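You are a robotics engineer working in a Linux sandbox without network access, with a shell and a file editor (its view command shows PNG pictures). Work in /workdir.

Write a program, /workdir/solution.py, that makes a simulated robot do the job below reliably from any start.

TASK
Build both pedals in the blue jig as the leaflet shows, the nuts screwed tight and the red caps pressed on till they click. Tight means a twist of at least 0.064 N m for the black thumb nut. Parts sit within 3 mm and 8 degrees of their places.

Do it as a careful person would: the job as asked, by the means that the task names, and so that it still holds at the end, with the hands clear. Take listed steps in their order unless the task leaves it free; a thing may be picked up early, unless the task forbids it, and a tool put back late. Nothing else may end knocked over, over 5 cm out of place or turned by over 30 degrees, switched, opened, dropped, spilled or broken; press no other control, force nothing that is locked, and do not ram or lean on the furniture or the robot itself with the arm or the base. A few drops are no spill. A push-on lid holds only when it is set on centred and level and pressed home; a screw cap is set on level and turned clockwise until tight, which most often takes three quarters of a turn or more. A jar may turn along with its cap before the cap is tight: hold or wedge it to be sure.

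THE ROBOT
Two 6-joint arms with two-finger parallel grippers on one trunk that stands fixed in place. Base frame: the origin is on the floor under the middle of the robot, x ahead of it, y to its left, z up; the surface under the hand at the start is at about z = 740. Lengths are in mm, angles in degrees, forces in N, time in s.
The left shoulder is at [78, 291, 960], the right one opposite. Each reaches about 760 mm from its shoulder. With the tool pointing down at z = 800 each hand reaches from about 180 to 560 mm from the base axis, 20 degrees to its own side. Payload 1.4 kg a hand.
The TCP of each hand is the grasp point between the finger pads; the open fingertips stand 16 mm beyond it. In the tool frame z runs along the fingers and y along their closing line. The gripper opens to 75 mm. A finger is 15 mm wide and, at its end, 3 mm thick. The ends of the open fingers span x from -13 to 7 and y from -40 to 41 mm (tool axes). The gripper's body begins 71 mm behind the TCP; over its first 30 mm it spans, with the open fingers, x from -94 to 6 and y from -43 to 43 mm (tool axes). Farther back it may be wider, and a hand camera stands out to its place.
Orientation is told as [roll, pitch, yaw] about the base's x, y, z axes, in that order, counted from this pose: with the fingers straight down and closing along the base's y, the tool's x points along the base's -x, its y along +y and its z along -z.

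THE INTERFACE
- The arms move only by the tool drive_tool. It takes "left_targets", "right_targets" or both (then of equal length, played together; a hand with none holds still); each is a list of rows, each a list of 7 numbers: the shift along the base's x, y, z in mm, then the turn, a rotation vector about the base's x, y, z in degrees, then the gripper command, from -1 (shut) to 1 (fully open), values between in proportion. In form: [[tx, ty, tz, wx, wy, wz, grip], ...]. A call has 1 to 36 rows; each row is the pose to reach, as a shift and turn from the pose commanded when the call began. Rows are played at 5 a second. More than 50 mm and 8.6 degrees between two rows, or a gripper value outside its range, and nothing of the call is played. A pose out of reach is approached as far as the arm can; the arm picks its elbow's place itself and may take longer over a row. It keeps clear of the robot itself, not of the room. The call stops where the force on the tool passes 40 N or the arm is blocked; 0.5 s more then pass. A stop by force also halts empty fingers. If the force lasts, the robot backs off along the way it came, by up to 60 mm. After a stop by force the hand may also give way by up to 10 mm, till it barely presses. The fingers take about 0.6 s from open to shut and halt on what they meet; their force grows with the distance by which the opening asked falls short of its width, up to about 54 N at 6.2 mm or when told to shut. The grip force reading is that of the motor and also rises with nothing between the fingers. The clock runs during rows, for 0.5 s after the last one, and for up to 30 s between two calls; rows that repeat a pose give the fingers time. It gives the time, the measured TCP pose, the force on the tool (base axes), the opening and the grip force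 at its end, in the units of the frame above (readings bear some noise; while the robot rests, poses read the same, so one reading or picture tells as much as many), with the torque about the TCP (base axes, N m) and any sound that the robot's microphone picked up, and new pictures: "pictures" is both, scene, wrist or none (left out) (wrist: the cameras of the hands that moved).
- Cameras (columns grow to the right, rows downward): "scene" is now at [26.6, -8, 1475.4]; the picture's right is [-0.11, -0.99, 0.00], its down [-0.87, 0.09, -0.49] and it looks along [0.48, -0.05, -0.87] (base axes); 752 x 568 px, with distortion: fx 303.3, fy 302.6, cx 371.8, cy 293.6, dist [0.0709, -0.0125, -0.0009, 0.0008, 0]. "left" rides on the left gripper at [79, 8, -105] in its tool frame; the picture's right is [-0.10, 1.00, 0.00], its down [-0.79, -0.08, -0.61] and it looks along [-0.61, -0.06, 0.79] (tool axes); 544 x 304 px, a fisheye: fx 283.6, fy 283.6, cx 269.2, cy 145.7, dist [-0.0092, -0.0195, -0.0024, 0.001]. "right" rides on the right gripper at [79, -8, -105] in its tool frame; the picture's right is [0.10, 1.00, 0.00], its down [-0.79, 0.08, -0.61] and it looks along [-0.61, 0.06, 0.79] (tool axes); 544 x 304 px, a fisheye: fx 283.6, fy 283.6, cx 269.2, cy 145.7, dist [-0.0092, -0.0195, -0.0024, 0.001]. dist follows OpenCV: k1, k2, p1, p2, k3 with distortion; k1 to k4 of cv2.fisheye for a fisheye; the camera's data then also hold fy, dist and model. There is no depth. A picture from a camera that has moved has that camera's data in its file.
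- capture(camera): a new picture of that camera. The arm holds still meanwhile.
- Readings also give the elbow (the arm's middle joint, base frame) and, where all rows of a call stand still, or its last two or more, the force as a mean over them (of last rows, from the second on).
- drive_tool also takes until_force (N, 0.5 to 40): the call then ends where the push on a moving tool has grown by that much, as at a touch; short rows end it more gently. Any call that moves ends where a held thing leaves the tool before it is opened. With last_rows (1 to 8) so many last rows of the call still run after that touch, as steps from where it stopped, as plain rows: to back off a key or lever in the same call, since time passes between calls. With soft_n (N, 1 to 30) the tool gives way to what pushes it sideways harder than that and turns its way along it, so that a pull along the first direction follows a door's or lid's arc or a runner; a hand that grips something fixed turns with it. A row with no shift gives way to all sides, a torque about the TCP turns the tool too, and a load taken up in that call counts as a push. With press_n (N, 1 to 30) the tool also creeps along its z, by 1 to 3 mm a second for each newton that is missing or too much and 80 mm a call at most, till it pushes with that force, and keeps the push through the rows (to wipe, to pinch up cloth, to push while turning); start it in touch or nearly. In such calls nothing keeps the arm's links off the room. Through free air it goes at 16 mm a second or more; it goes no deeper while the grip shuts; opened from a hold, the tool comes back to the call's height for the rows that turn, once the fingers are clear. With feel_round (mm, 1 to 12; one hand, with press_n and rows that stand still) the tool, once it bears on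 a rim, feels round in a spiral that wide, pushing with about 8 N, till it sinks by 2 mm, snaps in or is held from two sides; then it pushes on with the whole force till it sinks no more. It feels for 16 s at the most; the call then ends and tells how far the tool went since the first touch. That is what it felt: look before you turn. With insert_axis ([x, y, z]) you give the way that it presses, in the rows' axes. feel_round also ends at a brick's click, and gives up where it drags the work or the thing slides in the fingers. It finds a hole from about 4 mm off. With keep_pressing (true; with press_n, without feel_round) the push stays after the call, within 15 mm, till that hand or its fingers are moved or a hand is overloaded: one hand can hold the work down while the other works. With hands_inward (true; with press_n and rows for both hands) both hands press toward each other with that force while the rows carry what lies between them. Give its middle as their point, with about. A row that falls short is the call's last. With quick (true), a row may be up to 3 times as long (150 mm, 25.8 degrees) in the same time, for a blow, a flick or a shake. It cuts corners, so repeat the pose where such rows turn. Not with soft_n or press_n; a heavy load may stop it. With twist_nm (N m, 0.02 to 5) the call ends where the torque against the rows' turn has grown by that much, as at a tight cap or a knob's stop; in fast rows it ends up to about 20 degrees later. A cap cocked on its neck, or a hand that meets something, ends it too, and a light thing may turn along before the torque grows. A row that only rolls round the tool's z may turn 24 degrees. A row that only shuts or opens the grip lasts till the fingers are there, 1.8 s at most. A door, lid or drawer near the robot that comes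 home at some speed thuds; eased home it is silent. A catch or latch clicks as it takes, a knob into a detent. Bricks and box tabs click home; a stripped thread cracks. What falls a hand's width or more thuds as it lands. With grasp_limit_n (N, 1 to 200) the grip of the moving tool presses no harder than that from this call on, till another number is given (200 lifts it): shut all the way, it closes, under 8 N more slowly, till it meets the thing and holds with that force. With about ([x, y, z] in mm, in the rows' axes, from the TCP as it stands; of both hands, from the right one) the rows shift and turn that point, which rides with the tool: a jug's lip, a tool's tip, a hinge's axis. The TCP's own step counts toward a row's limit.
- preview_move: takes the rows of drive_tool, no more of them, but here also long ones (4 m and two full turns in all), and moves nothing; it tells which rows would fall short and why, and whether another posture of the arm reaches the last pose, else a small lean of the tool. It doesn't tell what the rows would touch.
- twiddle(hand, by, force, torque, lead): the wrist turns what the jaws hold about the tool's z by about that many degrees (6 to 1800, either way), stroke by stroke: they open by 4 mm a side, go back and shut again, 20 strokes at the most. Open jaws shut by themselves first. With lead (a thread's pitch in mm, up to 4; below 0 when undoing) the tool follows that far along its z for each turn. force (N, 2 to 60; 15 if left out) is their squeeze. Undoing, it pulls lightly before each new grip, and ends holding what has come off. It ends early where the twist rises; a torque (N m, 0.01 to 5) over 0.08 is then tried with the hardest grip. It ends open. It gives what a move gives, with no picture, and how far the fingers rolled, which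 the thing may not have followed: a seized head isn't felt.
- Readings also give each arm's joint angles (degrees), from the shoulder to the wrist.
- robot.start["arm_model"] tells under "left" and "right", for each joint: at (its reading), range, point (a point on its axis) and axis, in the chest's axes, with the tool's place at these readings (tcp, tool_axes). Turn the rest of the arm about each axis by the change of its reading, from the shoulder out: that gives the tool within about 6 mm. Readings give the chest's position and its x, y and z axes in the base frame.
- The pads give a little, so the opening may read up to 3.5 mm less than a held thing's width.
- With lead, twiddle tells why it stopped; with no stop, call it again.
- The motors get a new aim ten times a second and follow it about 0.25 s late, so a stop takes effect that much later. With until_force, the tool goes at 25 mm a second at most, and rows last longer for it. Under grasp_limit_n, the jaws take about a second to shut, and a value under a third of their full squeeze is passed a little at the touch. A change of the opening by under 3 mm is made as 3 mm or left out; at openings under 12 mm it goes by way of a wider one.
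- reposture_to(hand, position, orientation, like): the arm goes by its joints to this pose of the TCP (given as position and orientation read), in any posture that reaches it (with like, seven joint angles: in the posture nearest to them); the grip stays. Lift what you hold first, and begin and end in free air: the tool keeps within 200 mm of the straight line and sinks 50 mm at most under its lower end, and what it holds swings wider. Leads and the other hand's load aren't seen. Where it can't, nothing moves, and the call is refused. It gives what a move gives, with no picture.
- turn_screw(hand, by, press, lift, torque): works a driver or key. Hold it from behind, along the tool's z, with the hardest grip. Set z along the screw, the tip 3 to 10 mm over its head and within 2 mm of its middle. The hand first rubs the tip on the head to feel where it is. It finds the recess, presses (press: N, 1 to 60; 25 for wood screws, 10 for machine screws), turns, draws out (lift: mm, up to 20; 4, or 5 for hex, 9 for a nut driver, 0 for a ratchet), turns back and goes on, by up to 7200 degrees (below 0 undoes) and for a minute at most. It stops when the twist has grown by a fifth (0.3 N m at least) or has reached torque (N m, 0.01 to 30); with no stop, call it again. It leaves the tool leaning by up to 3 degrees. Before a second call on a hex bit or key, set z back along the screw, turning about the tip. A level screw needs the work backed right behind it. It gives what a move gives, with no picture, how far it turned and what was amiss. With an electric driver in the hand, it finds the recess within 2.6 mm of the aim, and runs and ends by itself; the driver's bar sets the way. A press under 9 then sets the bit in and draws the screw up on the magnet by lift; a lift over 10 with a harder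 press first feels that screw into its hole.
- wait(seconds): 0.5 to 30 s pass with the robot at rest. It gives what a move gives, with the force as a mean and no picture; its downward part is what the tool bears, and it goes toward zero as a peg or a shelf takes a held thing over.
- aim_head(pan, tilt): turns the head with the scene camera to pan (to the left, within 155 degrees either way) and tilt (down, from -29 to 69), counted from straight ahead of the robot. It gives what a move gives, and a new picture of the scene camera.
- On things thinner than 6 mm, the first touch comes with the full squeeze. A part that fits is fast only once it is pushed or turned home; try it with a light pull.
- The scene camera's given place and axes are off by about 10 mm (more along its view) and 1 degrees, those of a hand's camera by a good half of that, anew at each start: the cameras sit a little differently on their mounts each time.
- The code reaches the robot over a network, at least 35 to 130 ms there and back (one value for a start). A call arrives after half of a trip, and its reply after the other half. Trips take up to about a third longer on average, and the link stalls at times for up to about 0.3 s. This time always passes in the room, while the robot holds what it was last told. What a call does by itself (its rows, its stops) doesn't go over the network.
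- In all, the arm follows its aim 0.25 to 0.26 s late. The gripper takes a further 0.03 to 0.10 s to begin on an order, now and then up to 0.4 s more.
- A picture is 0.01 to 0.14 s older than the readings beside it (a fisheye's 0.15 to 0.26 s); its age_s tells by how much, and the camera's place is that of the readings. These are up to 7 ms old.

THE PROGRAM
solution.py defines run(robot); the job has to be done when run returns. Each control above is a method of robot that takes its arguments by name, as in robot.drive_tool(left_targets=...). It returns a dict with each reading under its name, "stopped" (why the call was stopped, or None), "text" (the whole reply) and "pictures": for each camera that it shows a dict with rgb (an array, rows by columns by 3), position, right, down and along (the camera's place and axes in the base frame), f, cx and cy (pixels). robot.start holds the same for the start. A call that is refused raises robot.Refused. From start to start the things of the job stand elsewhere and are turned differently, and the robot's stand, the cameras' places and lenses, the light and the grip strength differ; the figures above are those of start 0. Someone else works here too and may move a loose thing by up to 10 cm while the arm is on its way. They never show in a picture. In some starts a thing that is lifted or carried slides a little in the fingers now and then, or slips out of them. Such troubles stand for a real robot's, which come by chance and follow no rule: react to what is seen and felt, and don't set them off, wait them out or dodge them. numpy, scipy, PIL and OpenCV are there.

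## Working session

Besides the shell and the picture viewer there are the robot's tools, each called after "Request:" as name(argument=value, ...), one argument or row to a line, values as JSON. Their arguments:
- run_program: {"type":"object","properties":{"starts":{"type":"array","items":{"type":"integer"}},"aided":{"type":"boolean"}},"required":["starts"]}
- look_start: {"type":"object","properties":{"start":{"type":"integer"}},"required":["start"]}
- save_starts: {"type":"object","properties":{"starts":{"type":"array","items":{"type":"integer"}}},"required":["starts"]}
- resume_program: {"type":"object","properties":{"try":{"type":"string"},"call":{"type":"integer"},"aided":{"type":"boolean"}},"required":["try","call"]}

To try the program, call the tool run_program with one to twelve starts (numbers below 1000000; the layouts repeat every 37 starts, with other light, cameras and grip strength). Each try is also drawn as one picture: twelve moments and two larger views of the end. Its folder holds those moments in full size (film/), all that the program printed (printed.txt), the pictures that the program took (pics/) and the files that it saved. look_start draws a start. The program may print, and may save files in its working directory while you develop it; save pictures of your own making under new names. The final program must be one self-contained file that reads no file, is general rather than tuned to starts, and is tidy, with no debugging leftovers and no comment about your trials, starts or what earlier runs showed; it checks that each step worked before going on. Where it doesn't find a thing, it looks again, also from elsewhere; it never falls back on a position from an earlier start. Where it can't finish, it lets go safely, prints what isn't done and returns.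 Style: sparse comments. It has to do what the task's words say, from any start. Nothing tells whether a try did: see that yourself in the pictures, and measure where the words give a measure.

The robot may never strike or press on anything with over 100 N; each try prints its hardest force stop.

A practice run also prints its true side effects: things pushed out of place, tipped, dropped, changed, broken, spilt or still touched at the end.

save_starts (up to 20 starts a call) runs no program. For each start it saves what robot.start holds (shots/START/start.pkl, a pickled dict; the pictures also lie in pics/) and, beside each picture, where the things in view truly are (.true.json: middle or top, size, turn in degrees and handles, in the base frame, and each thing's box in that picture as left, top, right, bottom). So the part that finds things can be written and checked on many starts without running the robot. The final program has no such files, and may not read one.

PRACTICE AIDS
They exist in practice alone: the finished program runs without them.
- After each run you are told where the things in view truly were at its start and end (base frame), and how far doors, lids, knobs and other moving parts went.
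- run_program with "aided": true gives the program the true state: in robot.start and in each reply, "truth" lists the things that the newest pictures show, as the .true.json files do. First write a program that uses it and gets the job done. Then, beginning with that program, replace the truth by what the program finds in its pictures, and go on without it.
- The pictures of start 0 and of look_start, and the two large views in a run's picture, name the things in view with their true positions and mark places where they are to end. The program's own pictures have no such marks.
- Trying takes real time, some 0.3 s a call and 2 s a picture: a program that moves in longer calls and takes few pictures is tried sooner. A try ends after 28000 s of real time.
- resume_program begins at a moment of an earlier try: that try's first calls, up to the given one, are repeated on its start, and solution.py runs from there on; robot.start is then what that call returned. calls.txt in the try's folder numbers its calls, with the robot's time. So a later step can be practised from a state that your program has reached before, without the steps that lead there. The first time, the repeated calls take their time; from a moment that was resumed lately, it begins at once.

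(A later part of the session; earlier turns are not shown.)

View /workdir/pics/a.png

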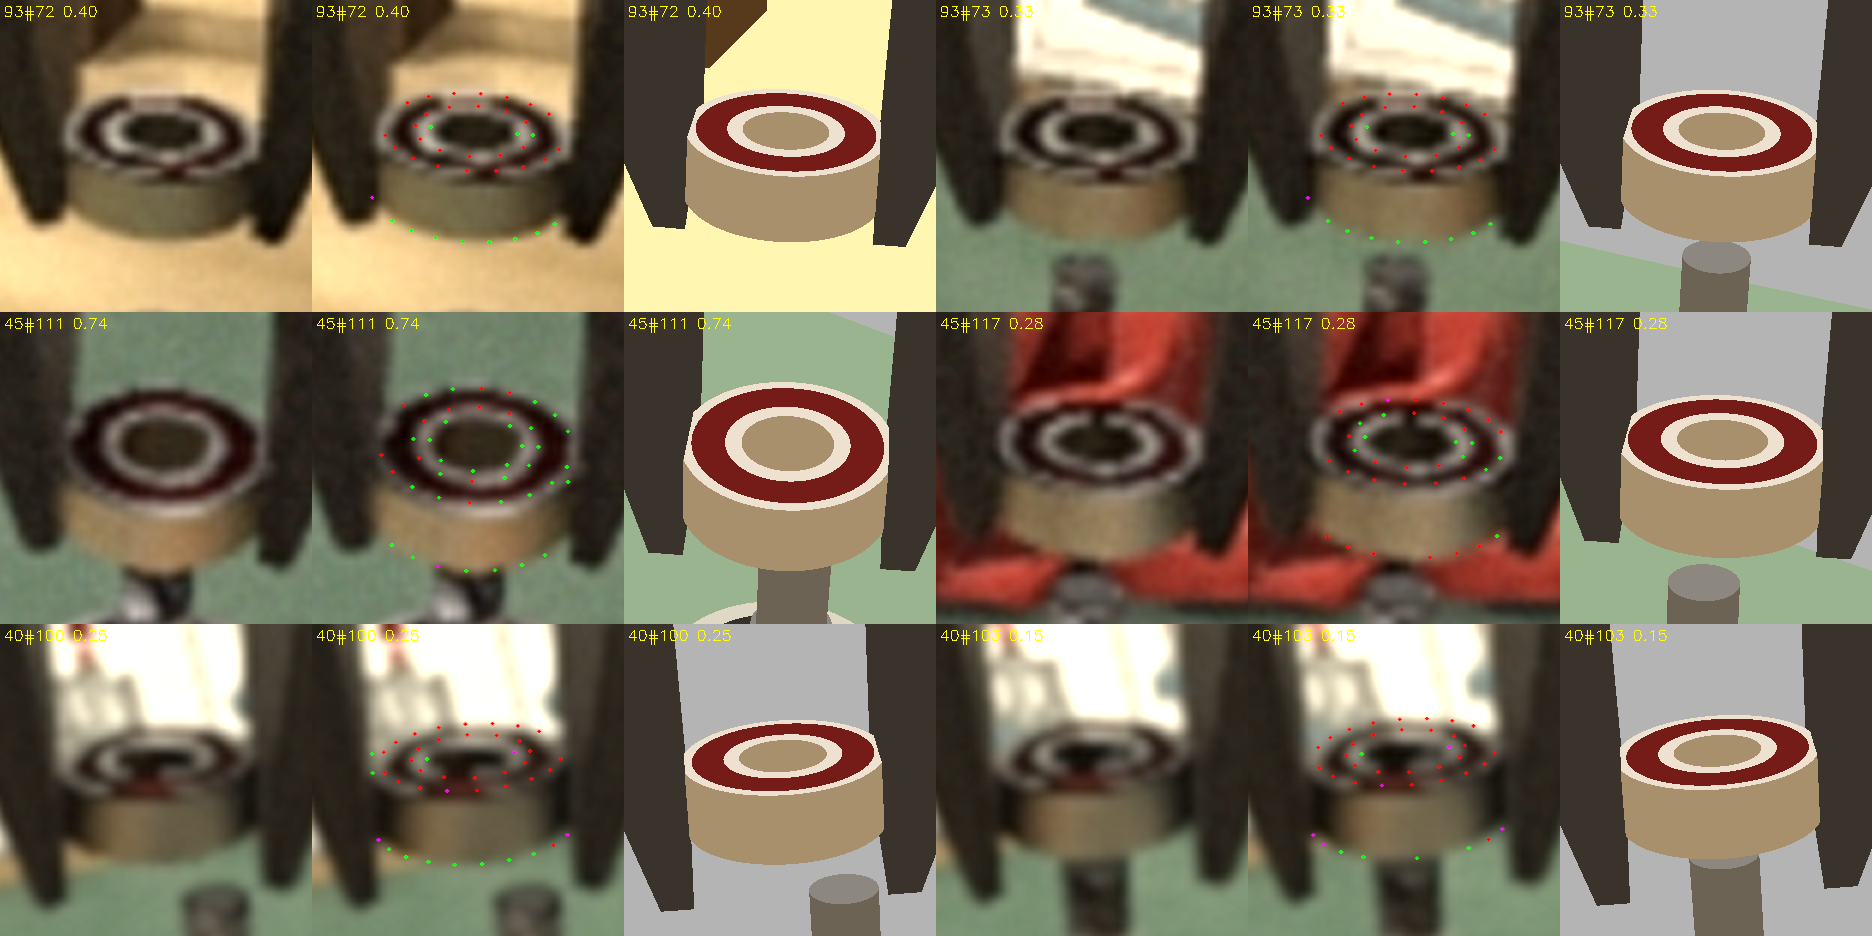

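```bash
cd /workdir; grep -n -E 'route cap|TROUBLE' runs/025_start39/log.txt | cut -c1-160; awk '/^route cap/{p=1} p' runs/025_start39/log.txt | awk '/to\[149.8/{p=1} p' | tail -n +1 | grep -n '' | tail -150 | cut -c1-190 | head -110
```

```text
29:route cap l(-1,49)(-90,50) g[0.0 7.0] d0 to[45.0 -236.5] > r(-90,-40)(0,50) g[0.0 15.0] d0 to[50.0 0.0] > l(0,40)(-30,40) g[0.0 15.0] d3 to[149.8 -64.0] 28.2
33:TROUBLE the cap is not where it was (c31 t113 r178)
39:route cap l(0,44)(-90,45) g[0.0 7.0] d0 to[45.0 -236.5] > r(-90,-40)(0,50) g[0.0 15.0] d0 to[50.0 0.0] > l(0,40)(-30,40) g[0.0 15.0] d3 to[149.8 -64.0] 31.0 
57:route cap r(-91,-40)(0,50) g[0.0 15.0] d0 to[50.0 0.0] > l(0,40)(-30,40) g[0.0 15.0] d3 to[149.8 -64.0] 11.0 to wait (c57 t182 r262)
74:route cap l(0,40)(-30,40) g[0.0 15.0] d3 to[149.8 -64.0] 2.9 to wait (c77 t223 r300)
185:route cap l(0,10)(45,10) g[0.0 15.0] d0 to[55.0 70.0] > l(0,40)(-30,40) g[0.0 15.0] d3 to[149.8 -64.0] 5.9 to wait (c189 t415 r551)
202:route cap l(0,40)(-30,40) g[0.0 15.0] d3 to[149.8 -64.0] 2.9 to wait (c208 t449 r592)
251:TROUBLE the fingers did not get the body (c264 t592 r777)
554:route cap l(-30,30)(-15,30) g[0.0 15.0] d3 to[149.8 64.0] 1.3  (c700 t1504 r2311)
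585:route cap l(0,40)(-30,40) g[0.0 15.0] d3 to[149.8 -64.0] 2.9  (c734 t1552 r2376)
618:TROUBLE the cap did not reach its seat (c770 t1609 r2460)
632:TROUBLE the cap did not reach its seat (c785 t1633 r2518)
633:route cap l(-30,38)(-30,40) g[0.0 15.0] d3 to[149.8 -64.0] 3.4  (c785 t1633 r2519)
720:TROUBLE the board with the jig is not to be seen (c882 t1788 r2788)
735:route cap  inf  (c901 t1841 r2850)
737:TROUBLE there is no way to carry the cap (c901 t1841 r2850)
750:route cap  inf  (c915 t1897 r2896)
752:TROUBLE there is no way to carry the cap (c915 t1897 r2896)
763:route cap  inf  (c926 t1928 r2930)
765:TROUBLE there is no way to carry the cap (c926 t1928 r2930)
590:TROUBLE the cap did not reach its seat (c770 t1609 r2460)
591:push cap left (-30,40) h 0.3 (c770 t1609 r2460)
592:  #236 c773 l 410 0.89 e[-0.2 -0.5 -0.2][-0.0 0.0 -0.0] | body 178 0.85 d[-0.1 -0.0 -0.0][0.2 0.1 -0.2]
593:    miss 0.1 0.3 -0.5 [-0.3 -0.4 0.2] gap 17.2 F[1.9 -1.0 0.3] lag[0.5 0.3 -0.3]
594:  press 6 [2.7 -0.8 0.8][-0.2 -0.7 0.1] gap 9.8 F[-3.8 1.6 3.4] lag[7.8 -4.1 10.4] 
595:  press 10 [3.4 -1.6 -0.3][-0.4 -0.9 -0.1] gap 9.8 F[-1.0 0.5 9.5] lag[14.1 -7.0 15.9] 
596:  press 14 [2.9 -1.5 -1.2][-0.5 -0.9 -0.1] gap 9.8 F[1.4 -1.4 10.8] lag[19.2 -10.5 22.0] 
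597:  press 18 [2.9 -1.2 -2.5][-0.3 -0.6 -0.0] gap 9.8 F[-3.6 2.0 13.0] lag[24.1 -14.3 27.3] 
598:  press 22 [3.8 -1.9 -4.3][-0.6 -1.0 -0.0] gap 9.8 F[0.3 0.4 15.8] lag[30.7 -17.7 32.2] 
599:  press 26 [6.5 -3.5 -5.2][-0.6 -1.2 -0.1] gap 9.8 F[-2.7 1.2 15.8] lag[39.2 -23.2 38.0] 
600:  press 30 [4.7 -2.7 -9.0][-0.4 -0.6 -0.2] gap 9.8 F[-0.8 0.4 16.9] lag[45.4 -26.8 40.8] 
601:  #237 c784 l 421 0.85 e[0.1 -0.3 -0.7][-0.0 0.1 0.0]
602:  in seat cap [0.6 -0.5 1.0] 0.76 94 True
603:  raised: the cap did not reach its seat
604:TROUBLE the cap did not reach its seat (c785 t1633 r2518)
605:route cap l(-30,38)(-30,40) g[0.0 15.0] d3 to[149.8 -64.0] 3.4  (c785 t1633 r2519)
606:pick cap [150.5 -64.3 105.0] l(-30,38)(-30,40) g[0.0 15.0] d3 to[149.8 -64.0] (c785 t1633 r2519)
607:  #238 c787 l 355 0.86 e[0.0 0.1 0.4][-0.1 0.0 0.1] | cap 62 0.69 d[0.3 -0.3 -0.3][0.1 0.1 -0.0]
608:  #239 c789 l 685 0.90 e[-0.2 -0.1 0.1][0.0 -0.1 0.1] | cap 88 0.43 d[-0.1 0.1 -0.4][0.7 1.4 0.0]
609:    miss 0.5 -0.7 1.4 [-1.0 -1.4 0.1] gap 34.7 F[1.4 -0.8 0.9] lag[1.0 -0.1 0.9]
610:  #240 c791 l 688 0.86 e[-0.5 -0.7 -0.0][0.0 -0.0 -0.0] | cap 88 0.45 d[0.1 -0.0 0.5][-0.7 -1.2 -0.0]
611:    miss 1.6 -0.5 0.8 [0.3 0.8 0.1] gap 34.7 F[-4.1 2.0 -0.3] lag[1.2 -0.5 1.2]
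612:  shut gap 25.0 F[0.5 0.4 0.3] lag[0.9 0.2 1.6]
613:  #241 c794 l 584 0.80 e[-0.1 0.3 -0.5][0.1 0.1 -0.2] | cap 114 0.59 d[-0.6 -0.2 -0.2][0.2 -2.7 -0.5]
614:  #242 c798 l 572 0.82 e[0.0 0.3 -0.2][0.1 0.1 0.1] | cap 119 0.60 d[-0.0 0.0 -0.0][0.1 -0.3 -0.1] | body 236 0.13 d[-0.1 0.2 -0.0][-0.3 -0.1 -1.1]
615:    miss -0.6 -0.1 -1.6 [0.3 0.6 0.1] gap 25.0 F[1.3 -1.3 -1.2] lag[-0.4 1.3 -1.5]
616:  edge 23 at 17.6 [0.0 -0.1] gap 25.0 F[5.4 -3.3 0.3] lag[0.4 0.9 0.5]
617:  #243 c801 l 600 0.83 e[0.1 -0.6 0.4][-0.1 -0.0 0.0] | cap 113 0.60 d[1.3 -0.1 -1.1][0.0 4.7 -0.1] | body 256 0.17 d[0.1 -0.0 -0.0][-0.0 0.3 1.0]
618:    miss 4.0 -0.4 4.4 [1.7 2.8 0.2] gap 25.0 F[6.1 -2.1 2.2] lag[3.8 -1.6 4.1]
619:  #244 c803 l 581 0.87 e[-0.6 -0.3 -0.1][0.2 0.0 -0.0] | cap 109 0.49 d[-0.1 -0.1 0.4][0.2 1.3 -0.3] | body 252 0.21 d[0.1 0.1 0.0][-0.1 0.2 0.1]
620:    miss 4.2 -0.3 4.0 [0.0 0.4 0.1] gap 25.0 F[8.6 -4.7 2.7] lag[3.8 -1.6 4.5]
621:  #245 c805 l 564 0.92 e[0.4 -0.6 0.5][-0.2 -0.0 0.1] | cap 103 0.46 d[0.1 -0.0 -0.0][0.0 0.6 0.0] | body 249 0.20 d[0.2 -0.2 0.0][0.2 0.4 -0.2]
622:    miss 3.8 -0.2 4.1 [-0.6 -0.7 0.1] gap 25.0 F[3.5 -2.9 2.7] lag[3.6 -1.7 3.7]
623:  #246 c807 l 566 0.91 e[0.2 -0.4 0.5][-0.0 -0.0 -0.0] | cap 104 0.48 d[0.0 -0.0 -0.1][-0.0 0.3 0.0] | body 248 0.21 d[-0.1 0.1 -0.0][-0.2 -0.2 0.2]
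624:    miss 4.4 -0.3 4.1 [-0.5 -0.5 0.1] gap 25.0 F[-3.2 1.6 2.1] lag[2.9 -2.0 3.7]
625:  #247 c809 l 555 0.85 e[0.3 -1.3 0.6][-0.1 -0.2 0.4] | cap 96 0.42 d[-0.6 -0.1 -0.3][0.2 -2.3 -0.4]
626:  edge 7 at 15.5 [12.5 -0.8] gap 25.0 F[3.5 -2.8 5.7] lag[11.1 -6.3 13.1]
627:  #248 c812 l 566 0.93 e[0.2 -0.2 0.6][-0.1 -0.0 0.1] | cap 94 0.58 d[0.3 0.0 -0.6][-0.0 3.4 0.1] | body 255 0.12 d[-0.2 0.0 -0.0][0.0 -0.4 -1.3]
628:    miss 5.4 0.9 3.9 [0.8 2.4 -0.2] gap 25.0 F[-5.3 2.4 0.9] lag[3.5 -1.7 3.2]
629:  #249 c814 l 548 0.87 e[0.3 -0.1 0.3][-0.0 -0.0 0.0] | cap 95 0.37 d[-0.9 -0.2 0.9][0.1 -4.6 -0.2] | body 238 0.12 d[0.1 -0.2 0.0][0.4 0.1 -0.3]
630:    SLID [4.1 0.5 -4.4][-0.1 15.2 1.6] 0.56
631:    miss 3.4 1.2 3.7 [5.0 7.8 -0.1] gap 25.0 F[3.6 -2.1 3.3] lag[4.7 -2.2 3.9]
632:  #250 c816 l 521 0.84 e[0.4 -0.4 0.3][0.0 -0.0 0.0] | cap 97 0.43 d[-0.4 -0.3 -1.1][0.4 7.6 -1.2] | body 242 0.13 d[0.1 -0.3 0.0][0.6 -0.0 1.9]
633:    miss 4.2 2.1 4.5 [2.0 6.2 -0.1] gap 25.0 F[4.6 -2.0 2.5] lag[3.3 -0.4 3.8]
634:  #251 c818 l 473 0.44 e[0.8 -0.1 -0.1][-0.1 -0.0 0.0] | cap 93 0.28 d[-0.3 0.0 -0.4][-0.1 -3.8 0.4] | body 226 0.18 d[-0.1 -0.3 0.1][0.6 0.0 -1.3]
635:    miss 2.1 -0.4 4.6 [-0.7 -0.9 -0.2] gap 25.0 F[4.2 -1.8 2.5] lag[1.8 -1.7 5.0]
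636:  #252 c820 l 434 0.39 e[0.4 0.9 1.1][-0.4 0.1 0.3] | cap 77 0.14 d[-0.9 0.3 -0.4][-0.4 -6.0 1.5]
637:  edge 7 at 14.7 [6.3 -0.0] gap 25.0 F[-1.8 0.8 5.3] lag[5.3 -3.3 13.1]
638:  #253 c823 l 463 0.44 e[0.7 -0.2 -0.2][-0.1 0.1 -0.0] | cap 88 0.17 d[-0.9 0.3 -0.0][-0.4 -6.8 1.3] | body 216 0.17 d[-0.4 -0.1 0.1][0.1 -0.5 -2.4]
639:    miss 1.1 -0.0 2.8 [-0.3 -0.5 -0.2] gap 25.0 F[0.4 -0.6 0.6] lag[1.0 -0.6 2.8]
640:  #254 c825 l 472 0.46 e[0.3 -1.2 0.4][-0.2 -0.1 -0.3] | cap 87 0.14 d[-0.6 0.2 0.0][-0.3 -6.8 1.1] | body 223 0.19 d[0.2 -0.1 0.2][0.5 0.2 -4.6]
641:    miss 1.0 0.7 2.3 [-0.2 -0.3 0.2] gap 25.0 F[-3.9 2.6 1.2] lag[1.3 0.1 2.3]
642:  #255 c827 l 467 0.44 e[0.6 -0.6 0.2][-0.1 0.0 -0.1] | cap 82 0.15 d[-1.0 0.2 -0.4][-0.3 -6.2 1.8] | body 221 0.17 d[-0.3 -0.0 0.1][0.0 -0.3 -3.2]
643:    miss 0.9 0.4 2.3 [-0.2 -0.3 0.1] gap 25.0 F[0.4 -0.4 1.7] lag[1.0 -0.2 2.3]
644:  #256 c829 l 462 0.43 e[0.6 -0.5 0.1][-0.2 -0.0 -0.1] | cap 83 0.18 d[-0.7 0.1 -0.4][-0.3 -5.9 2.4] | body 216 0.16 d[-0.4 -0.1 0.1][0.1 -0.5 -2.6]
645:    miss 0.9 0.4 2.3 [-0.2 -0.2 0.1] gap 25.0 F[0.7 0.3 2.0] lag[0.8 -0.5 2.3]
646:  #257 c831 l 442 0.40 e[1.7 -0.4 1.4][-0.2 -0.1 -0.4] | cap 72 0.16 d[-0.1 0.3 0.5][-0.4 -7.2 1.7]
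647:  edge 7 at 12.2 [6.7 0.3] gap 25.0 F[-1.2 0.2 4.6] lag[5.0 -3.2 10.6]
648:  #258 c834 l 517 0.33 e[4.1 -2.7 -0.3][-1.9 -0.3 1.0] | cap 83 0.10 d[-0.6 0.1 -0.2][-0.3 -6.7 1.7] | body 248 0.13 d[-0.4 -0.2 0.0][0.1 -0.6 -2.0]
649:    miss -3.2 -0.2 -3.9 [0.7 1.0 -0.0] gap 25.0 F[-4.5 3.3 -0.9] lag[-2.9 1.4 -4.0]
650:  #259 c836 l 607 0.72 e[0.2 -0.2 -1.3][-0.0 0.2 0.0] | cap 83 0.11 d[-0.6 0.2 -0.0][-0.3 -7.0 1.6] | body 220 0.15 d[-0.1 0.0 0.1][-0.0 -0.0 -2.5]
651:    miss -9.5 -0.3 -11.7 [-1.0 -4.5 0.3] gap 25.0 F[0.8 -0.4 -2.0] lag[-6.9 3.8 -10.9]
652:  #260 c838 l 639 0.68 e[0.0 -0.5 -0.0][0.0 0.0 -0.0] | cap 90 0.10 d[-0.3 0.1 -0.3][-0.2 0.5 1.1] | body 243 0.12 d[-0.7 -0.3 -0.1][0.0 -0.8 -1.3]
653:    miss -4.6 1.5 -6.3 [1.9 2.2 0.3] gap 25.0 F[-2.3 0.6 -2.1] lag[-5.0 3.8 -7.0]
654:  #261 c840 l 603 0.61 e[0.1 -0.1 -0.6][0.0 0.1 0.0] | cap 84 0.10 d[0.1 -0.2 0.1][0.3 -0.4 -1.3] | body 215 0.11 d[0.3 -0.3 0.1][0.8 0.5 -4.4]
655:    miss -7.0 2.0 -8.3 [-1.1 1.3 -0.1] gap 25.0 F[4.0 -1.5 -1.9] lag[-4.1 3.6 -7.7]
656:  edge 7 at -2.9 [-5.4 -0.0] gap 25.0 F[-2.7 2.1 -1.1] lag[-4.1 2.1 -4.8]
657:  lowered [-4.7 2.7 -2.9] gap 25.0 F[-2.7 2.1 -1.1] lag[-4.1 2.1 -4.8]
658:  #262 c843 l 609 0.75 e[0.4 0.2 0.6][-0.1 0.0 -0.0]
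659:    missing? cap [149.4 -66.8 104.1] 81 0.00 1
660:  in seat cap [-0.0 -0.0 -0.0] 0.38 103 False
661:  #263 c846 l 1009 0.80 e[0.1 0.1 0.8][-0.0 -0.1 0.1]
662:  in seat cap [-0.0 -0.0 -0.0] 0.38 46 False
663:  #264 c848 l 641 0.71 e[0.2 1.1 -0.1][-0.1 -0.0 0.4]
664:  in seat cap [-0.0 -0.0 -0.0] 0.38 47 False
665:  #265 c851 r 662 0.79 e[0.1 0.5 -0.2][0.0 0.1 0.1]
666:  in seat cap [-0.0 -0.0 -0.0] 0.38 45 False
667:  #266 c853 r 980 0.84 e[0.2 -0.5 0.0][-0.1 0.0 -0.0]
668:  hunt cap [('0.42', '[273.0 -50.0]'), ('0.34', '[341.0 118.0]'), ('0.31', '[381.0 132.0]')]
669:  #267 c856 l 974 0.71 e[-0.2 -1.0 -0.1][-0.1 -0.0 -0.1]
670:  inspect cap [149.4 -67.2 30.0] -> [174.6 -82.1 24.4] [-0.1 0.2 1.0] merit 0.67 (0.32 0.75 0.05) lead 0.01
671:  #268 c858 l 737 0.59 e[-0.1 -0.4 0.3][-0.0 -0.1 0.3]
672:  inspect cap [172.5 -78.7 38.0] -> [160.2 -69.4 39.8] [0.9 -0.5 -0.0] merit 0.68 (0.44 0.80 0.12) lead 0.04
673:  #269 c861 r 801 0.81 e[-0.1 1.0 -0.2][0.1 0.1 0.1]
674:  inspect cap [172.6 -76.2 39.7] -> [146.8 -84.6 33.2] [0.4 0.3 0.9] merit 0.55 (0.29 0.77 0.10) lead 0.06
675:  #270 c863 r 630 0.76 e[-0.1 0.5 0.0][-0.0 -0.0 -0.0]
676:  inspect cap [273.0 -50.0 -2.0] -> [274.7 -41.7 2.7] [-0.4 -0.9 0.3] merit 0.20 (0.31 -0.13 0.02) lead 0.17
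677:  #271 c865 r 774 0.67 e[0.3 -0.5 0.0][-0.1 0.1 0.1]
678:  inspect cap [269.0 -53.8 7.2] -> [280.9 -42.0 -0.1] [-0.5 -0.8 0.4] merit -0.19 (0.17 -0.56 0.01) lead 0.08
679:  #272 c868 l 521 0.64 e[-0.5 -0.8 0.2][0.0 -0.1 0.1]
680:  inspect cap [341.0 118.0 -2.0] -> [392.8 138.5 1.2] [-0.8 0.6 -0.0] merit 0.51 (0.23 0.61 0.04) lead 0.05
681:  #273 c870 l 273 0.80 e[-0.4 -0.1 -0.2][-0.1 -0.1 0.1]
682:  inspect cap [381.9 147.4 0.8] -> [392.7 154.6 -13.3] [-0.0 0.1 1.0] merit 0.30 (0.12 0.54 0.07) lead 0.08
683:  #274 c872 l 306 0.81 e[-1.1 -1.8 -0.6][0.1 -0.0 0.1]
684:  inspect cap [392.1 156.3 0.7] -> [384.8 147.0 -9.9] [-0.1 0.0 1.0] merit 0.37 (0.09 0.63 0.05) lead 0.05
685:  #275 c874 l 256 0.82 e[-0.2 1.4 0.2][-0.1 -0.1 0.3]
686:  inspect cap [381.0 132.0 -2.0] -> [398.9 142.9 -0.3] [-1.0 0.0 -0.1] merit 0.46 (0.21 0.56 0.04) lead 0.06
687:  #276 c876 l 252 0.83 e[-0.5 -2.4 -1.0][-0.0 -0.0 -0.2]
688:  inspect cap [384.8 143.4 -1.0] -> [385.9 142.9 -9.2] [-0.0 0.1 1.0] merit 0.41 (0.11 0.64 0.04) lead 0.07
689:  #277 c878 l 224 0.88 e[-0.4 2.3 0.5][-0.0 -0.1 0.4]
690:  inspect cap [385.9 144.4 4.9] -> [397.4 144.6 1.2] [-0.9 -0.3 -0.1] merit 0.40 (0.11 0.60 0.03) lead 0.15
691:  raised: the board with the jig is not to be seen
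692:TROUBLE the board with the jig is not to be seen (c882 t1788 r2788)
693:  #278 c884 l 687 0.71 e[-0.7 -0.3 0.6][-0.1 0.0 0.1]
694:  in seat cap [-0.0 -0.0 -0.0] 0.38 46 False
695:  #279 c886 l 948 0.79 e[-0.8 -1.2 -0.3][0.0 -0.0 -0.2]
696:  in seat cap [-0.0 -0.0 -0.0] 0.38 47 False
697:  #280 c889 r 660 0.78 e[0.0 0.4 -0.1][0.0 0.0 -0.0]
698:  in seat cap [-0.0 -0.0 -0.0] 0.38 45 False
699:  #281 c891 r 984 0.84 e[-0.2 -0.3 -0.0][-0.1 -0.0 0.1]
```

```bash
cd /workdir; grep -E 'inspect|route (body|cap)|later|TROUBLE|in the way|base' runs/025_start48/log.txt | cut -c1-170 | head -40; grep -E 'inspect|route (body|cap)|later|TROUBLE|in the way|base' off/stub_11/log.txt | cut -c1-190 | head -20
```

```text
base [374.3 19.1 752.0] -0.0
  inspect body [33.0 -338.0 -2.0] -> [20.0 -330.6 -11.5] [-0.0 -0.0 1.0] merit 0.62 (0.56 0.71 0.19) lead 0.54
  inspect body [267.0 18.0 -2.0] -> [240.8 23.4 0.7] [1.0 -0.1 -0.0] merit 0.57 (0.54 0.59 0.16) lead 0.27
  inspect cap [331.0 294.0 -2.0] -> [373.8 295.7 5.0] [-1.0 0.0 -0.3] merit 0.18 (0.06 0.51 0.07) lead 0.31
  inspect cap [360.2 296.0 1.0] -> [366.7 294.7 5.3] [-0.9 -0.1 -0.3] merit 0.17 (0.10 0.51 0.06) lead 0.01
  inspect cap [353.4 293.4 0.7] -> [367.4 294.8 5.1] [-1.0 -0.1 -0.2] merit 0.29 (0.11 0.51 0.06) lead 0.14
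  inspect cap [299.0 220.0 -2.0] -> [327.5 246.2 3.4] [-0.0 -1.0 -0.2] merit 0.10 (0.01 0.47 0.10) lead 0.11
  inspect cap [327.4 232.3 1.0] -> [323.1 222.0 3.8] [-1.0 -0.0 -0.2] merit 0.36 (0.10 0.59 0.04) lead 0.16
  inspect cap [309.1 221.7 1.5] -> [305.1 218.8 -1.5] [-0.0 1.0 -0.0] merit 0.31 (0.16 0.67 0.05) lead 0.09
  inspect cap [229.0 226.0 -2.0] -> [233.6 226.9 -12.3] [0.0 0.0 1.0] merit 1.22 (0.94 0.75 0.08) lead 0.36
  inspect cap [321.0 290.0 -2.0] -> [338.8 261.8 -0.8] [-0.9 -0.4 -0.0] merit 0.02 (0.04 0.57 0.14) lead 0.05
  inspect cap [-87.0 -134.0 -2.0] -> [-84.0 -135.2 -12.0] [-0.0 0.0 1.0] merit 1.39 (0.91 0.91 0.03) lead 0.76
later body [20.0 -330.6 -11.5] 2.0 (c47 t128 r155)
later body [240.8 23.4 0.7] inf (c47 t128 r160)
route body  inf to wait (c47 t128 r164)
TROUBLE there is no way to carry the body (c47 t128 r174)
  inspect body [278.4 20.8 -2.0] -> [240.6 23.0 1.0] [1.0 -0.1 -0.0] merit 0.49 (0.56 0.50 0.18) lead 0.30
later body [240.6 23.0 1.0] inf (c53 t156 r197)
route body  inf to wait (c53 t156 r201)
TROUBLE there is no way to carry the body (c53 t156 r209)
  inspect body [278.1 20.2 -2.0] -> [240.6 23.0 1.0] [1.0 -0.1 -0.0] merit 0.52 (0.58 0.49 0.18) lead 0.48
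later body [240.6 23.0 1.0] inf (c58 t179 r227)
route body  inf to wait (c58 t179 r232)
TROUBLE there is no way to carry the body (c58 t179 r243)
  inspect body [278.1 20.3 -2.0] -> [240.5 23.1 0.9] [1.0 -0.1 -0.0] merit 0.49 (0.57 0.48 0.18) lead 0.50
later cap [233.6 226.9 -12.3] 0.8 (c63 t202 r259)
later cap [-84.0 -135.2 -12.0] 1.3 (c63 t202 r260)
route body  inf  (c168 t396 r488)
TROUBLE there is no way to carry the body (c168 t396 r494)
  inspect body [278.0 20.3 -2.0] -> [241.1 23.0 0.5] [1.0 -0.1 -0.0] merit 0.62 (0.57 0.60 0.16) lead 0.31
route body  inf  (c173 t418 r517)
TROUBLE there is no way to carry the body (c173 t418 r521)
  inspect body [278.6 20.2 -2.0] -> [241.1 23.0 0.5] [1.0 -0.1 -0.0] merit 0.61 (0.55 0.62 0.16) lead 0.33
route body  inf  (c178 t438 r540)
TROUBLE there is no way to carry the body (c178 t438 r543)
  inspect body [278.6 20.3 -2.0] -> [240.9 23.0 0.5] [1.0 -0.1 -0.0] merit 0.60 (0.56 0.60 0.16) lead 0.28
route body  inf  (c183 t456 r559)
TROUBLE there is no way to carry the body (c183 t456 r563)
  inspect body [278.5 20.3 -2.0] -> [241.0 22.9 0.6] [1.0 -0.1 -0.0] merit 0.63 (0.58 0.62 0.16) lead 0.34
route body  inf  (c188 t473 r582)
base [382.0 25.0 752.0] 0.0
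later body [320.9 17.2 1.0] inf (c26 t61 r16)
route body l(-4,40)(-120,-50) g[0.0 71.0] d0 to[150.0 168.0] > l(15,30)(-45,30) g[0.0 71.0] d0 to[149.8 64.0] 11.2 to wait (c26 t61 r17)
route body l(15,30)(-45,30) g[0.0 71.0] d0 to[149.8 64.0] 1.2 to wait (c45 t92 r19)
later body [20.0 -331.0 -12.0] 1.8 (c45 t92 r19)
later cap [-87.0 -134.0 -12.0] 1.3 (c45 t92 r20)
later cap [232.8 242.8 1.0] 16.1 (c45 t92 r31)
route body l(15,30)(-45,30) g[0.0 71.0] d0 to[149.8 64.0] 1.2  (c161 t297 r53)
route body r(-45,35)(45,35) g[0.0 71.0] d0 to[149.8 -64.0] 1.8  (c182 t328 r53)
route cap l(18,27)(-120,0) g[0.0 13.5] d0 to[61.7 -6.7] > l(-30,50)(90,-40) g[0.0 15.0] d0 to[45.0 250.0] > l(0,25)(0,25) g[0.0 15.0] d3 to[149.8 64.0] 16.1  (c507 t937 r83)
route cap l(-30,50)(90,-40) g[0.0 15.0] d0 to[45.0 250.0] > l(0,25)(0,25) g[0.0 15.0] d3 to[149.8 64.0] 8.2  (c526 t972 r88)
route cap l(0,25)(0,25) g[0.0 15.0] d3 to[149.8 64.0] 0.6  (c545 t1008 r89)
route cap r(60,30)(45,30) g[0.0 15.0] d3 to[149.8 -64.0] 1.3  (c573 t1046 r91)
```

```bash
cd /workdir; sed -n 554,618p runs/025_start39/log.txt | cut -c1-170; grep -n TEXT runs/025_start39/log.txt | cut -c1-200
```

```text
route cap l(-30,30)(-15,30) g[0.0 15.0] d3 to[149.8 64.0] 1.3  (c700 t1504 r2311)
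pick cap [195.1 188.7 -0.3] l(-30,30)(-15,30) g[0.0 15.0] d3 to[149.8 64.0] (c700 t1504 r2311)
  #216 c702 l 676 0.85 e[1.3 -0.2 0.9][0.0 -0.2 0.2] | cap 47 0.81 d[0.5 -0.8 -0.5][-0.2 0.4 -0.0]
  #217 c704 l 694 0.81 e[-0.9 0.2 -1.0][-0.0 0.3 -0.2] | cap 83 0.45 d[-0.4 0.3 0.6][-0.5 -0.4 0.0]
    miss -1.2 -0.3 -0.3 [0.4 0.3 -0.1] gap 35.1 F[1.5 0.1 0.7] lag[-0.5 0.8 1.3]
  shut gap 25.0 F[4.3 -0.1 1.5] lag[-0.0 0.4 0.7]
  #218 c707 l 796 0.83 e[-0.1 0.2 -0.6][-0.0 0.1 0.0] | cap 115 0.70 d[-0.3 0.3 -0.7][-0.4 -1.1 0.5]
  #219 c710 l 894 0.87 e[0.0 -0.5 -0.5][-0.2 -0.1 -0.1] | cap 113 0.60 d[0.0 -0.1 0.5][-0.1 1.4 0.1] | body 281 0.76 d[-0.0 -0.1 -0.2][0.0 -0.1 0.0]
    miss -0.5 1.3 -0.2 [0.2 1.2 -0.2] gap 25.0 F[3.2 -1.3 0.7] lag[-0.8 2.3 0.4]
  #220 c712 l 880 0.84 e[-0.0 0.5 -0.4][-0.1 -0.0 0.1] | cap 112 0.58 d[-0.0 -0.0 0.1][0.0 -0.0 -0.0] | body 277 0.77 d[0.0 0.0 -0.0][0.0 -0.1 -0.0]
    miss -0.9 1.3 -0.8 [0.1 0.1 -0.1] gap 25.0 F[3.5 -0.2 -0.2] lag[-0.5 1.0 -0.5]
  #221 c714 l 870 0.85 e[0.1 0.3 0.0][-0.1 -0.0 0.1] | cap 110 0.64 d[0.0 -0.0 0.0][0.1 0.0 -0.1] | body 270 0.77 d[-0.1 0.1 0.0][-0.0 -0.1 -0.0]
    miss 0.6 0.7 0.9 [-0.0 -0.0 -0.2] gap 25.0 F[-3.1 1.1 -0.9] lag[0.4 0.4 0.8]
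  edge 23 at 17.1 [-1.1 0.5] gap 25.0 F[4.3 -1.1 0.2] lag[-1.2 -0.1 -0.0]
  #222 c717 l 930 0.87 e[0.2 -0.5 0.2][-0.0 -0.1 -0.1] | cap 111 0.69 d[0.1 0.0 -0.1][-0.0 -0.0 0.1] | body 351 0.73 d[0.3 -0.1 0.1][0.0 -0.0 0.1]
    miss -1.0 -0.1 1.6 [-0.0 -0.5 0.1] gap 25.0 F[-2.6 1.1 -0.4] lag[-0.7 0.5 1.3]
  edge 7 at 3.5 [-0.0 -0.1] gap 25.0 F[1.9 -0.3 2.5] lag[0.2 0.2 2.0]
  lowered [-0.1 -0.0 3.5] gap 25.0 F[2.0 -0.1 1.8] lag[-0.0 0.3 2.0]
  #223 c721 l 910 0.88 e[0.2 -0.1 -0.4][-0.0 -0.1 -0.0]
  in seat cap [0.3 0.1 -0.3] 0.64 87 True
push cap left (-15,30) h -0.3 (c722 t1535 r2349)
  #224 c725 l 712 0.87 e[-0.0 0.0 -0.4][-0.0 0.0 0.0] | body 222 0.88 d[-0.2 0.1 -0.0][0.1 0.1 -0.1]
    miss -0.3 0.6 1.0 [-0.2 -0.4 0.2] gap 16.8 F[1.4 -0.9 0.8] lag[0.0 1.0 1.4]
  press 6 [3.8 -0.3 1.0][-0.3 -1.0 0.2] gap 9.0 F[1.6 -1.2 5.4] lag[8.4 -2.2 8.8] 
  press 10 [3.2 0.2 -0.0][-0.2 -1.0 0.3] gap 9.0 F[3.1 -0.3 9.5] lag[13.5 -3.5 12.7] 
  press 14 [3.4 0.0 -1.4][-0.1 -0.8 0.3] gap 9.0 F[0.8 0.3 12.4] lag[18.9 -4.9 16.4] 
  TEXT c730 heard: snap
  press 18 [1.8 -0.3 -3.0][0.2 -0.0 0.2] gap 9.0 F[-3.5 0.3 12.7] lag[22.9 -6.3 19.8] snap
  #225 c733 l 724 0.87 e[0.1 0.2 -0.4][-0.1 -0.1 0.1]
  in seat cap [1.1 -0.2 -0.6] 0.98 50 True
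== checkpoint (c734 t1552 r2375) {'drive_tool': 1724, 'aim_head': 5, 'capture': 322}
route cap l(0,40)(-30,40) g[0.0 15.0] d3 to[149.8 -64.0] 2.9  (c734 t1552 r2376)
pick cap [54.3 69.8 0.1] l(0,40)(-30,40) g[0.0 15.0] d3 to[149.8 -64.0] (c734 t1552 r2376)
  #226 c736 l 950 0.80 e[-0.0 0.1 0.0][0.1 0.0 -0.0] | cap 47 0.83 d[1.1 0.1 -0.6][-0.5 -0.0 -0.0]
  #227 c738 l 999 0.82 e[-0.3 -0.3 -0.2][0.1 0.1 0.0] | cap 77 0.38 d[-0.5 -0.0 0.3][-0.1 -0.0 0.0]
    miss 0.4 -0.4 1.1 [0.2 -0.3 0.1] gap 34.7 F[-0.2 -0.2 1.1] lag[0.1 0.1 1.6]
  shut gap 24.6 F[-1.0 0.0 -0.2] lag[-0.2 0.0 0.4]
  #228 c741 l 996 0.83 e[-0.2 0.0 -0.5][0.0 0.0 -0.0] | cap 101 0.63 d[-1.4 -0.1 -0.9][0.1 1.1 -0.2]
  #229 c744 l 547 0.82 e[-0.0 -0.8 -0.1][-0.2 0.0 0.0] | cap 102 0.65 d[-0.5 0.1 0.4][-0.2 -0.9 0.3] | body 225 0.70 d[0.1 -0.0 -0.1][0.0 -0.1 1.7]
    miss 0.2 0.2 0.7 [-0.6 -1.0 0.2] gap 24.6 F[-0.8 -0.3 1.1] lag[0.0 1.0 0.7]
  edge 23 at 19.4 [-0.5 0.3] gap 24.6 F[-0.1 0.0 0.1] lag[-0.3 0.6 2.4]
  #230 c747 l 668 0.90 e[-0.3 -0.3 0.1][0.0 0.0 0.0] | cap 100 0.64 d[-0.0 0.0 0.1][0.0 -0.1 -0.1] | body 286 0.64 d[0.1 -0.1 0.1][-0.1 0.1 -0.1]
    miss -1.7 0.2 1.6 [-0.0 -0.5 0.3] gap 24.6 F[1.0 -1.4 0.8] lag[-0.9 1.0 1.7]
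  #231 c749 l 652 0.88 e[0.0 -0.0 0.2][0.0 -0.0 0.0] | cap 97 0.65 d[0.1 0.0 -0.1][0.0 -0.1 -0.0] | body 283 0.68 d[0.0 -0.0 0.0][-0.0 -0.1 -0.1]
    miss 0.5 0.4 1.0 [-0.1 -0.4 0.3] gap 24.6 F[-3.9 2.0 -0.5] lag[0.5 -0.1 0.9]
  #232 c751 l 720 0.87 e[0.2 0.2 0.3][0.0 -0.1 0.2] | cap 103 0.66 d[0.1 -0.1 -0.1][-0.1 -0.1 0.1]
  edge 7 at 4.4 [1.2 0.4] gap 24.6 F[0.7 -0.7 2.0] lag[1.7 0.4 2.7]
  lowered [1.4 -0.1 4.1] gap 24.6 F[-3.4 1.9 2.2] lag[1.3 -0.0 2.6]
  #233 c754 l 701 0.86 e[0.2 0.0 0.3][-0.0 -0.0 0.1]
  in seat cap [0.9 -0.6 -0.6] 0.63 82 True
push cap left (-30,40) h -0.6 (c755 t1583 r2410)
  #234 c758 l 400 0.84 e[0.3 0.3 0.0][-0.1 0.0 0.0] | body 177 0.84 d[0.0 -0.1 -0.0][0.1 0.3 -0.3]
    miss -0.6 0.2 2.4 [-0.3 -0.6 0.4] gap 16.8 F[-0.1 0.2 1.3] lag[-0.1 -0.0 2.5]
  TEXT c759 heard: snap
  press 6 [3.2 -1.7 1.1][-0.4 -0.9 0.2] gap 10.5 F[-3.3 1.8 3.1] lag[8.8 -4.1 11.7] 
  press 10 [2.3 -1.2 -0.1][-0.5 -1.0 0.2] gap 10.5 F[-3.4 2.0 6.3] lag[13.6 -6.8 17.2] 
  press 14 [4.1 -2.1 -1.0][-0.5 -1.0 -0.1] gap 10.5 F[2.5 -0.7 10.6] lag[20.4 -10.7 22.9] 
  press 18 [4.0 -2.1 -2.6][-0.4 -0.8 -0.1] gap 10.5 F[0.9 -0.7 12.7] lag[26.2 -15.0 28.0] 
  press 22 [3.9 -2.1 -3.9][-0.5 -1.1 -0.1] gap 10.5 F[0.8 -0.9 15.4] lag[32.5 -18.4 33.3] 
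  press 26 [3.7 -2.2 -5.0][-0.4 -0.7 -0.2] gap 10.5 F[-2.1 1.4 17.6] lag[38.3 -22.3 38.9] 
  press 30 [2.8 -1.6 -8.1][-0.2 -0.4 -0.1] gap 10.5 F[0.3 0.1 20.9] lag[43.1 -25.8 42.4] 
  #235 c769 l 443 0.85 e[0.3 -0.0 -0.6][-0.1 0.1 0.1]
  in seat cap [0.5 -0.6 0.3] 0.72 92 True
  raised: the cap did not reach its seat
TROUBLE the cap did not reach its seat (c770 t1609 r2460)
580:  TEXT c730 heard: snap
607:  TEXT c759 heard: snap
```

```bash
cd /workdir; for r in 021_start47 021_start52 021_start60 025_start62 025_start70 025_start44; do echo $r; awk '/^route cap.*d3 to/{p=1} /^route refl/{p=0} p' runs/$r/log.txt | grep -E '^push cap|press|TEXT|in seat cap' | cut -c1-130; done
```

```text
021_start47
  in seat cap [0.4 -0.5 1.2] 0.83 96 True
push cap left (-30,15) h 1.2 (c551 t1175 r2350)
  press 6 [0.8 0.3 1.5][-0.2 -0.4 0.2] gap 9.0 F[2.5 -1.5 8.5] lag[3.4 -0.8 4.6] 
  press 10 [0.8 0.5 0.6][0.1 -0.1 0.3] gap 9.0 F[-3.3 1.5 10.5] lag[4.8 -2.5 6.6] 
  TEXT c558 heard: snap
  press 14 [0.3 0.5 -0.4][-0.0 -0.0 0.2] gap 9.0 F[-1.1 0.2 11.9] lag[6.8 -2.6 9.0] snap
  in seat cap [0.7 -0.7 -0.7] 0.96 50 True
  in seat cap [-0.1 -0.0 0.9] 0.91 63 True
push cap right (30,10) h 0.9 (c582 t1220 r2439)
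  press 6 [-0.2 -0.2 1.4][0.2 -0.3 0.6] gap 9.0 F[-0.8 -1.1 8.0] lag[1.1 1.3 4.6] 
  press 10 [-0.4 -0.3 0.1][-0.0 0.2 0.7] gap 9.0 F[-2.2 -1.7 9.2] lag[2.0 1.4 6.0] 
  TEXT c589 heard: snap
  press 14 [-0.3 -0.2 -1.2][0.0 0.1 0.7] gap 9.0 F[-2.2 -1.6 13.5] lag[2.9 1.9 8.1] snap
  in seat cap [0.5 0.3 -0.6] 0.89 64 True
021_start52
  press 6 [1.3 0.7 4.9][0.2 -0.6 -0.0] gap 8.4 F[3.0 1.6 5.3] lag[6.2 2.7 7.0] 
  press 10 [-0.4 0.6 -0.7][0.1 0.7 0.1] gap 8.4 F[-3.5 -0.6 2.8] lag[8.9 3.4 6.9] 
  press 6 [-1.8 1.8 6.6][0.2 0.8 -0.0] gap 9.2 F[-3.2 2.3 0.9] lag[3.0 -0.3 3.7] 
  press 10 [-0.8 2.3 -0.0][0.8 0.2 -0.0] gap 9.2 F[-2.6 1.7 3.0] lag[5.6 -0.7 7.4] 
  in seat cap [-0.1 0.3 -0.0] 0.55 58 True
push cap left (0,35) h -0.0 (c704 t1430 r3160)
  press 6 [2.1 -0.7 0.9][-0.0 -0.9 0.1] gap 8.4 F[-4.9 1.6 4.6] lag[7.0 -1.7 9.3] 
  press 10 [2.5 -0.4 -0.4][-0.0 -0.5 0.0] gap 8.4 F[-4.3 2.1 6.9] lag[11.8 -3.1 13.8] 
  press 14 [2.9 -0.3 -1.3][0.1 -0.5 0.1] gap 8.4 F[-3.4 3.1 9.9] lag[16.3 -5.7 18.6] 
  press 18 [2.7 -0.1 -2.1][-0.1 -0.7 0.2] gap 8.4 F[1.7 -0.9 12.8] lag[21.1 -7.0 23.4] 
  TEXT c713 heard: snap
  press 22 [1.6 0.5 -4.7][0.2 -0.3 0.3] gap 8.4 F[-2.4 1.5 15.9] lag[24.6 -8.5 26.5] snap
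  in seat cap [0.3 0.1 -0.2] 0.90 62 True
  in seat cap [0.6 0.2 -0.6] 0.64 94 True
push cap right (30,30) h -0.6 (c748 t1491 r3320)
  press 6 [3.9 1.6 0.6][0.4 -1.0 0.1] gap 9.6 F[-3.5 -1.8 3.9] lag[8.3 3.8 8.4] 
  press 10 [3.2 1.4 -0.1][0.3 -0.7 0.2] gap 9.6 F[-3.2 -1.0 7.2] lag[13.5 5.9 12.8] 
  press 14 [3.5 1.4 -1.3][0.3 -1.0 0.2] gap 9.6 F[-4.8 -2.2 10.4] lag[19.4 7.6 16.6] 
  TEXT c756 heard: snap
  press 18 [1.3 0.6 -2.7][-0.1 0.1 0.2] gap 9.6 F[-0.8 -0.5 14.3] lag[22.8 8.4 20.2] snap
  in seat cap [0.5 0.2 -0.4] 0.92 64 True
021_start60
  in seat cap [-0.7 0.3 0.7] 0.85 63 True
push cap left (-45,20) h 0.7 (c492 t1078 r2188)
  press 6 [0.1 -0.4 0.6][-0.3 -0.2 0.0] gap 8.5 F[1.7 -1.7 8.6] lag[2.3 -3.1 5.5] 
  press 10 [0.4 -0.9 0.0][-0.1 -0.0 -0.1] gap 8.5 F[-2.1 2.7 8.7] lag[4.8 -4.9 8.9] 
  press 14 [0.6 -1.2 -1.3][-0.3 -0.3 -0.0] gap 8.5 F[-2.2 1.5 12.7] lag[6.6 -7.7 11.9] 
  TEXT c500 heard: snap
  press 18 [-0.5 -0.2 -2.8][0.2 0.2 -0.1] gap 8.5 F[-3.9 3.4 14.4] lag[8.1 -8.6 14.3] snap
  in seat cap [0.3 -0.6 -0.1] 0.91 64 True
  in seat cap [0.0 -0.0 0.7] 0.88 95 True
push cap right (15,10) h 0.7 (c524 t1129 r2286)
  press 6 [-0.2 0.1 1.2][0.0 -0.4 0.4] gap 8.8 F[2.2 0.2 10.7] lag[1.9 0.2 4.2] 
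  press 10 [-0.4 -0.2 0.6][-0.2 0.1 0.4] gap 8.8 F[-0.1 0.2 13.4] lag[2.6 1.2 5.9] 
  TEXT c531 heard: snap
  press 14 [-0.1 -0.1 -1.0][-0.2 0.1 0.4] gap 8.8 F[-1.6 -0.7 14.5] lag[3.9 1.5 6.9] snap
  in seat cap [0.9 0.3 -0.7] 0.94 50 True
025_start62
  press 6 [-3.7 -2.4 6.1][-0.8 1.2 0.1] gap 10.0 F[1.2 0.6 1.0] lag[1.1 0.5 1.1] 
  press 10 [0.2 -0.3 -0.7][0.0 -0.2 0.1] gap 10.0 F[2.7 1.6 6.7] lag[5.8 3.0 8.0] 
  in seat cap [0.3 -0.1 -0.5] 0.58 58 True
push cap left (-15,35) h -0.5 (c726 t1578 r2417)
  press 6 [5.4 -2.7 0.7][-0.5 -1.7 -0.1] gap 8.6 F[1.5 -1.0 6.1] lag[10.9 -3.6 10.2] 
  press 10 [3.9 -1.9 -0.4][-0.4 -1.0 -0.1] gap 8.6 F[1.7 -0.4 9.3] lag[16.9 -5.4 15.0] 
  press 14 [2.7 -1.6 -1.4][-0.3 -0.7 -0.2] gap 8.6 F[1.8 -1.3 11.5] lag[21.9 -7.5 19.9] 
  press 18 [3.7 -1.3 -3.3][0.0 -0.5 -0.1] gap 8.6 F[0.6 -0.3 12.9] lag[27.9 -10.5 24.0] 
  TEXT c735 heard: snap
  press 22 [3.1 -1.2 -4.7][-0.3 -1.0 -0.0] gap 8.6 F[1.5 -0.6 17.1] lag[33.5 -12.1 28.4] snap
  in seat cap [0.8 -0.1 -0.5] 0.80 49 True
  in seat cap [0.6 0.2 -0.7] 0.58 56 True
push cap right (30,40) h -0.7 (c762 t1640 r2509)
  press 6 [3.3 2.2 0.8][0.8 -1.2 -0.1] gap 9.6 F[2.8 1.4 5.4] lag[8.8 5.1 11.3] 
  press 10 [3.0 2.1 -0.1][0.6 -0.8 -0.0] gap 9.6 F[-2.3 -1.6 6.4] lag[14.6 8.1 17.0] 
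  press 14 [2.3 1.5 -1.3][0.3 -0.4 -0.1] gap 9.6 F[-1.9 -1.2 10.0] lag[19.6 10.9 22.4] 
  press 18 [2.1 1.7 -2.8][0.2 -0.6 -0.3] gap 9.6 F[-2.3 -1.0 11.7] lag[24.1 15.1 27.4] 
  TEXT c771 heard: snap
  press 22 [4.0 2.4 -5.2][0.3 -0.8 -0.1] gap 9.6 F[-1.0 -1.0 14.3] lag[32.1 17.0 31.5] snap
  in seat cap [0.5 0.1 -0.4] 0.79 59 True
025_start70
  in seat cap [0.4 -0.6 -1.5] 0.71 85 True
push cap left (-45,40) h -1.5 (c624 t1278 r2005)
  press 6 [3.8 -2.0 0.3][-0.5 -1.0 0.0] gap 9.9 F[0.8 -0.7 6.1] lag[8.3 -5.8 11.3] 
  press 10 [2.1 -1.9 -0.5][-0.6 -0.7 -0.1] gap 9.9 F[2.6 -1.4 8.6] lag[12.9 -8.7 17.0] 
  press 14 [2.4 -2.1 -1.6][-0.5 -0.5 -0.1] gap 9.9 F[-1.9 2.1 9.9] lag[18.1 -12.1 22.3] 
  press 18 [2.2 -2.3 -3.1][-0.5 -0.5 -0.3] gap 9.9 F[0.3 -0.6 11.2] lag[23.3 -15.2 27.2] 
  TEXT c635 heard: snap
  press 22 [3.4 -4.0 -6.9][-0.9 -0.5 -0.4] gap 9.9 F[2.9 -2.2 11.6] lag[29.5 -20.5 29.9] snap
  in seat cap [0.2 -0.3 -0.4] 0.93 60 True
  in seat cap [-0.0 0.2 -0.2] 0.61 63 True
push cap right (30,30) h -0.2 (c665 t1337 r2102)
  press 6 [3.6 1.3 0.5][0.4 -0.7 -0.1] gap 9.0 F[-4.0 -1.8 5.5] lag[7.9 2.9 9.1] 
  press 10 [4.0 1.5 -0.7][0.4 -0.8 -0.1] gap 9.0 F[3.3 0.4 10.2] lag[13.6 5.1 13.6] 
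  press 14 [3.3 1.8 -1.8][0.4 -0.4 0.1] gap 9.0 F[-4.3 -2.2 11.2] lag[18.9 6.6 18.2] 
  TEXT c673 heard: snap
  press 18 [1.6 0.6 -3.6][0.3 -0.6 -0.0] gap 9.0 F[0.1 -0.4 15.0] lag[21.7 9.5 22.0] snap
  in seat cap [0.5 0.3 -0.4] 0.91 65 True
025_start44
  press 6 [-1.1 -0.6 0.8][-0.2 0.5 0.0] gap 9.2 F[-1.8 -0.7 2.3] lag[1.1 -0.2 0.2] 
  press 10 [-1.4 -0.9 -0.2][-0.0 0.1 0.1] gap 9.2 F[-1.0 -0.7 11.1] lag[1.8 -0.9 4.2] 
  in seat cap [-0.4 0.2 1.0] 0.90 94 True
push cap left (-30,15) h 1.0 (c542 t1230 r1960)
  press 6 [0.4 -0.3 1.5][-0.1 -0.0 0.2] gap 9.2 F[2.0 -1.8 9.3] lag[2.8 -1.9 4.6] 
  press 10 [0.1 -0.1 1.0][-0.1 -0.0 0.2] gap 9.2 F[1.7 -1.5 11.3] lag[3.6 -3.7 7.0] 
  press 14 [0.6 -0.2 0.4][-0.0 -0.1 0.2] gap 9.2 F[2.1 -1.8 13.2] lag[5.6 -5.3 9.1] 
  TEXT c550 heard: snap
  press 18 [0.4 0.3 -0.8][0.1 -0.1 0.2] gap 9.2 F[0.8 -1.5 17.5] lag[6.9 -6.5 11.3] snap
  in seat cap [0.8 -0.7 -0.9] 0.94 50 True
  in seat cap [-0.5 -0.2 2.4] 0.86 95 True
push cap right (15,10) h 2.4 (c618 t1358 r2134)
  press 6 [-0.8 0.4 2.0][-0.1 0.0 0.2] gap 9.2 F[-0.1 0.1 7.3] lag[1.2 1.1 2.8] 
  press 10 [-1.0 -0.2 1.2][0.0 0.2 0.1] gap 9.2 F[-1.3 -1.0 10.4] lag[1.7 1.3 4.3] 
  TEXT c625 heard: snap
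  press 14 [-0.8 -0.2 -0.2][0.1 -0.0 0.1] gap 9.2 F[0.7 1.4 15.6] lag[2.4 1.9 5.9] snap
  in seat cap [0.7 0.4 -0.7] 0.92 60 True
```

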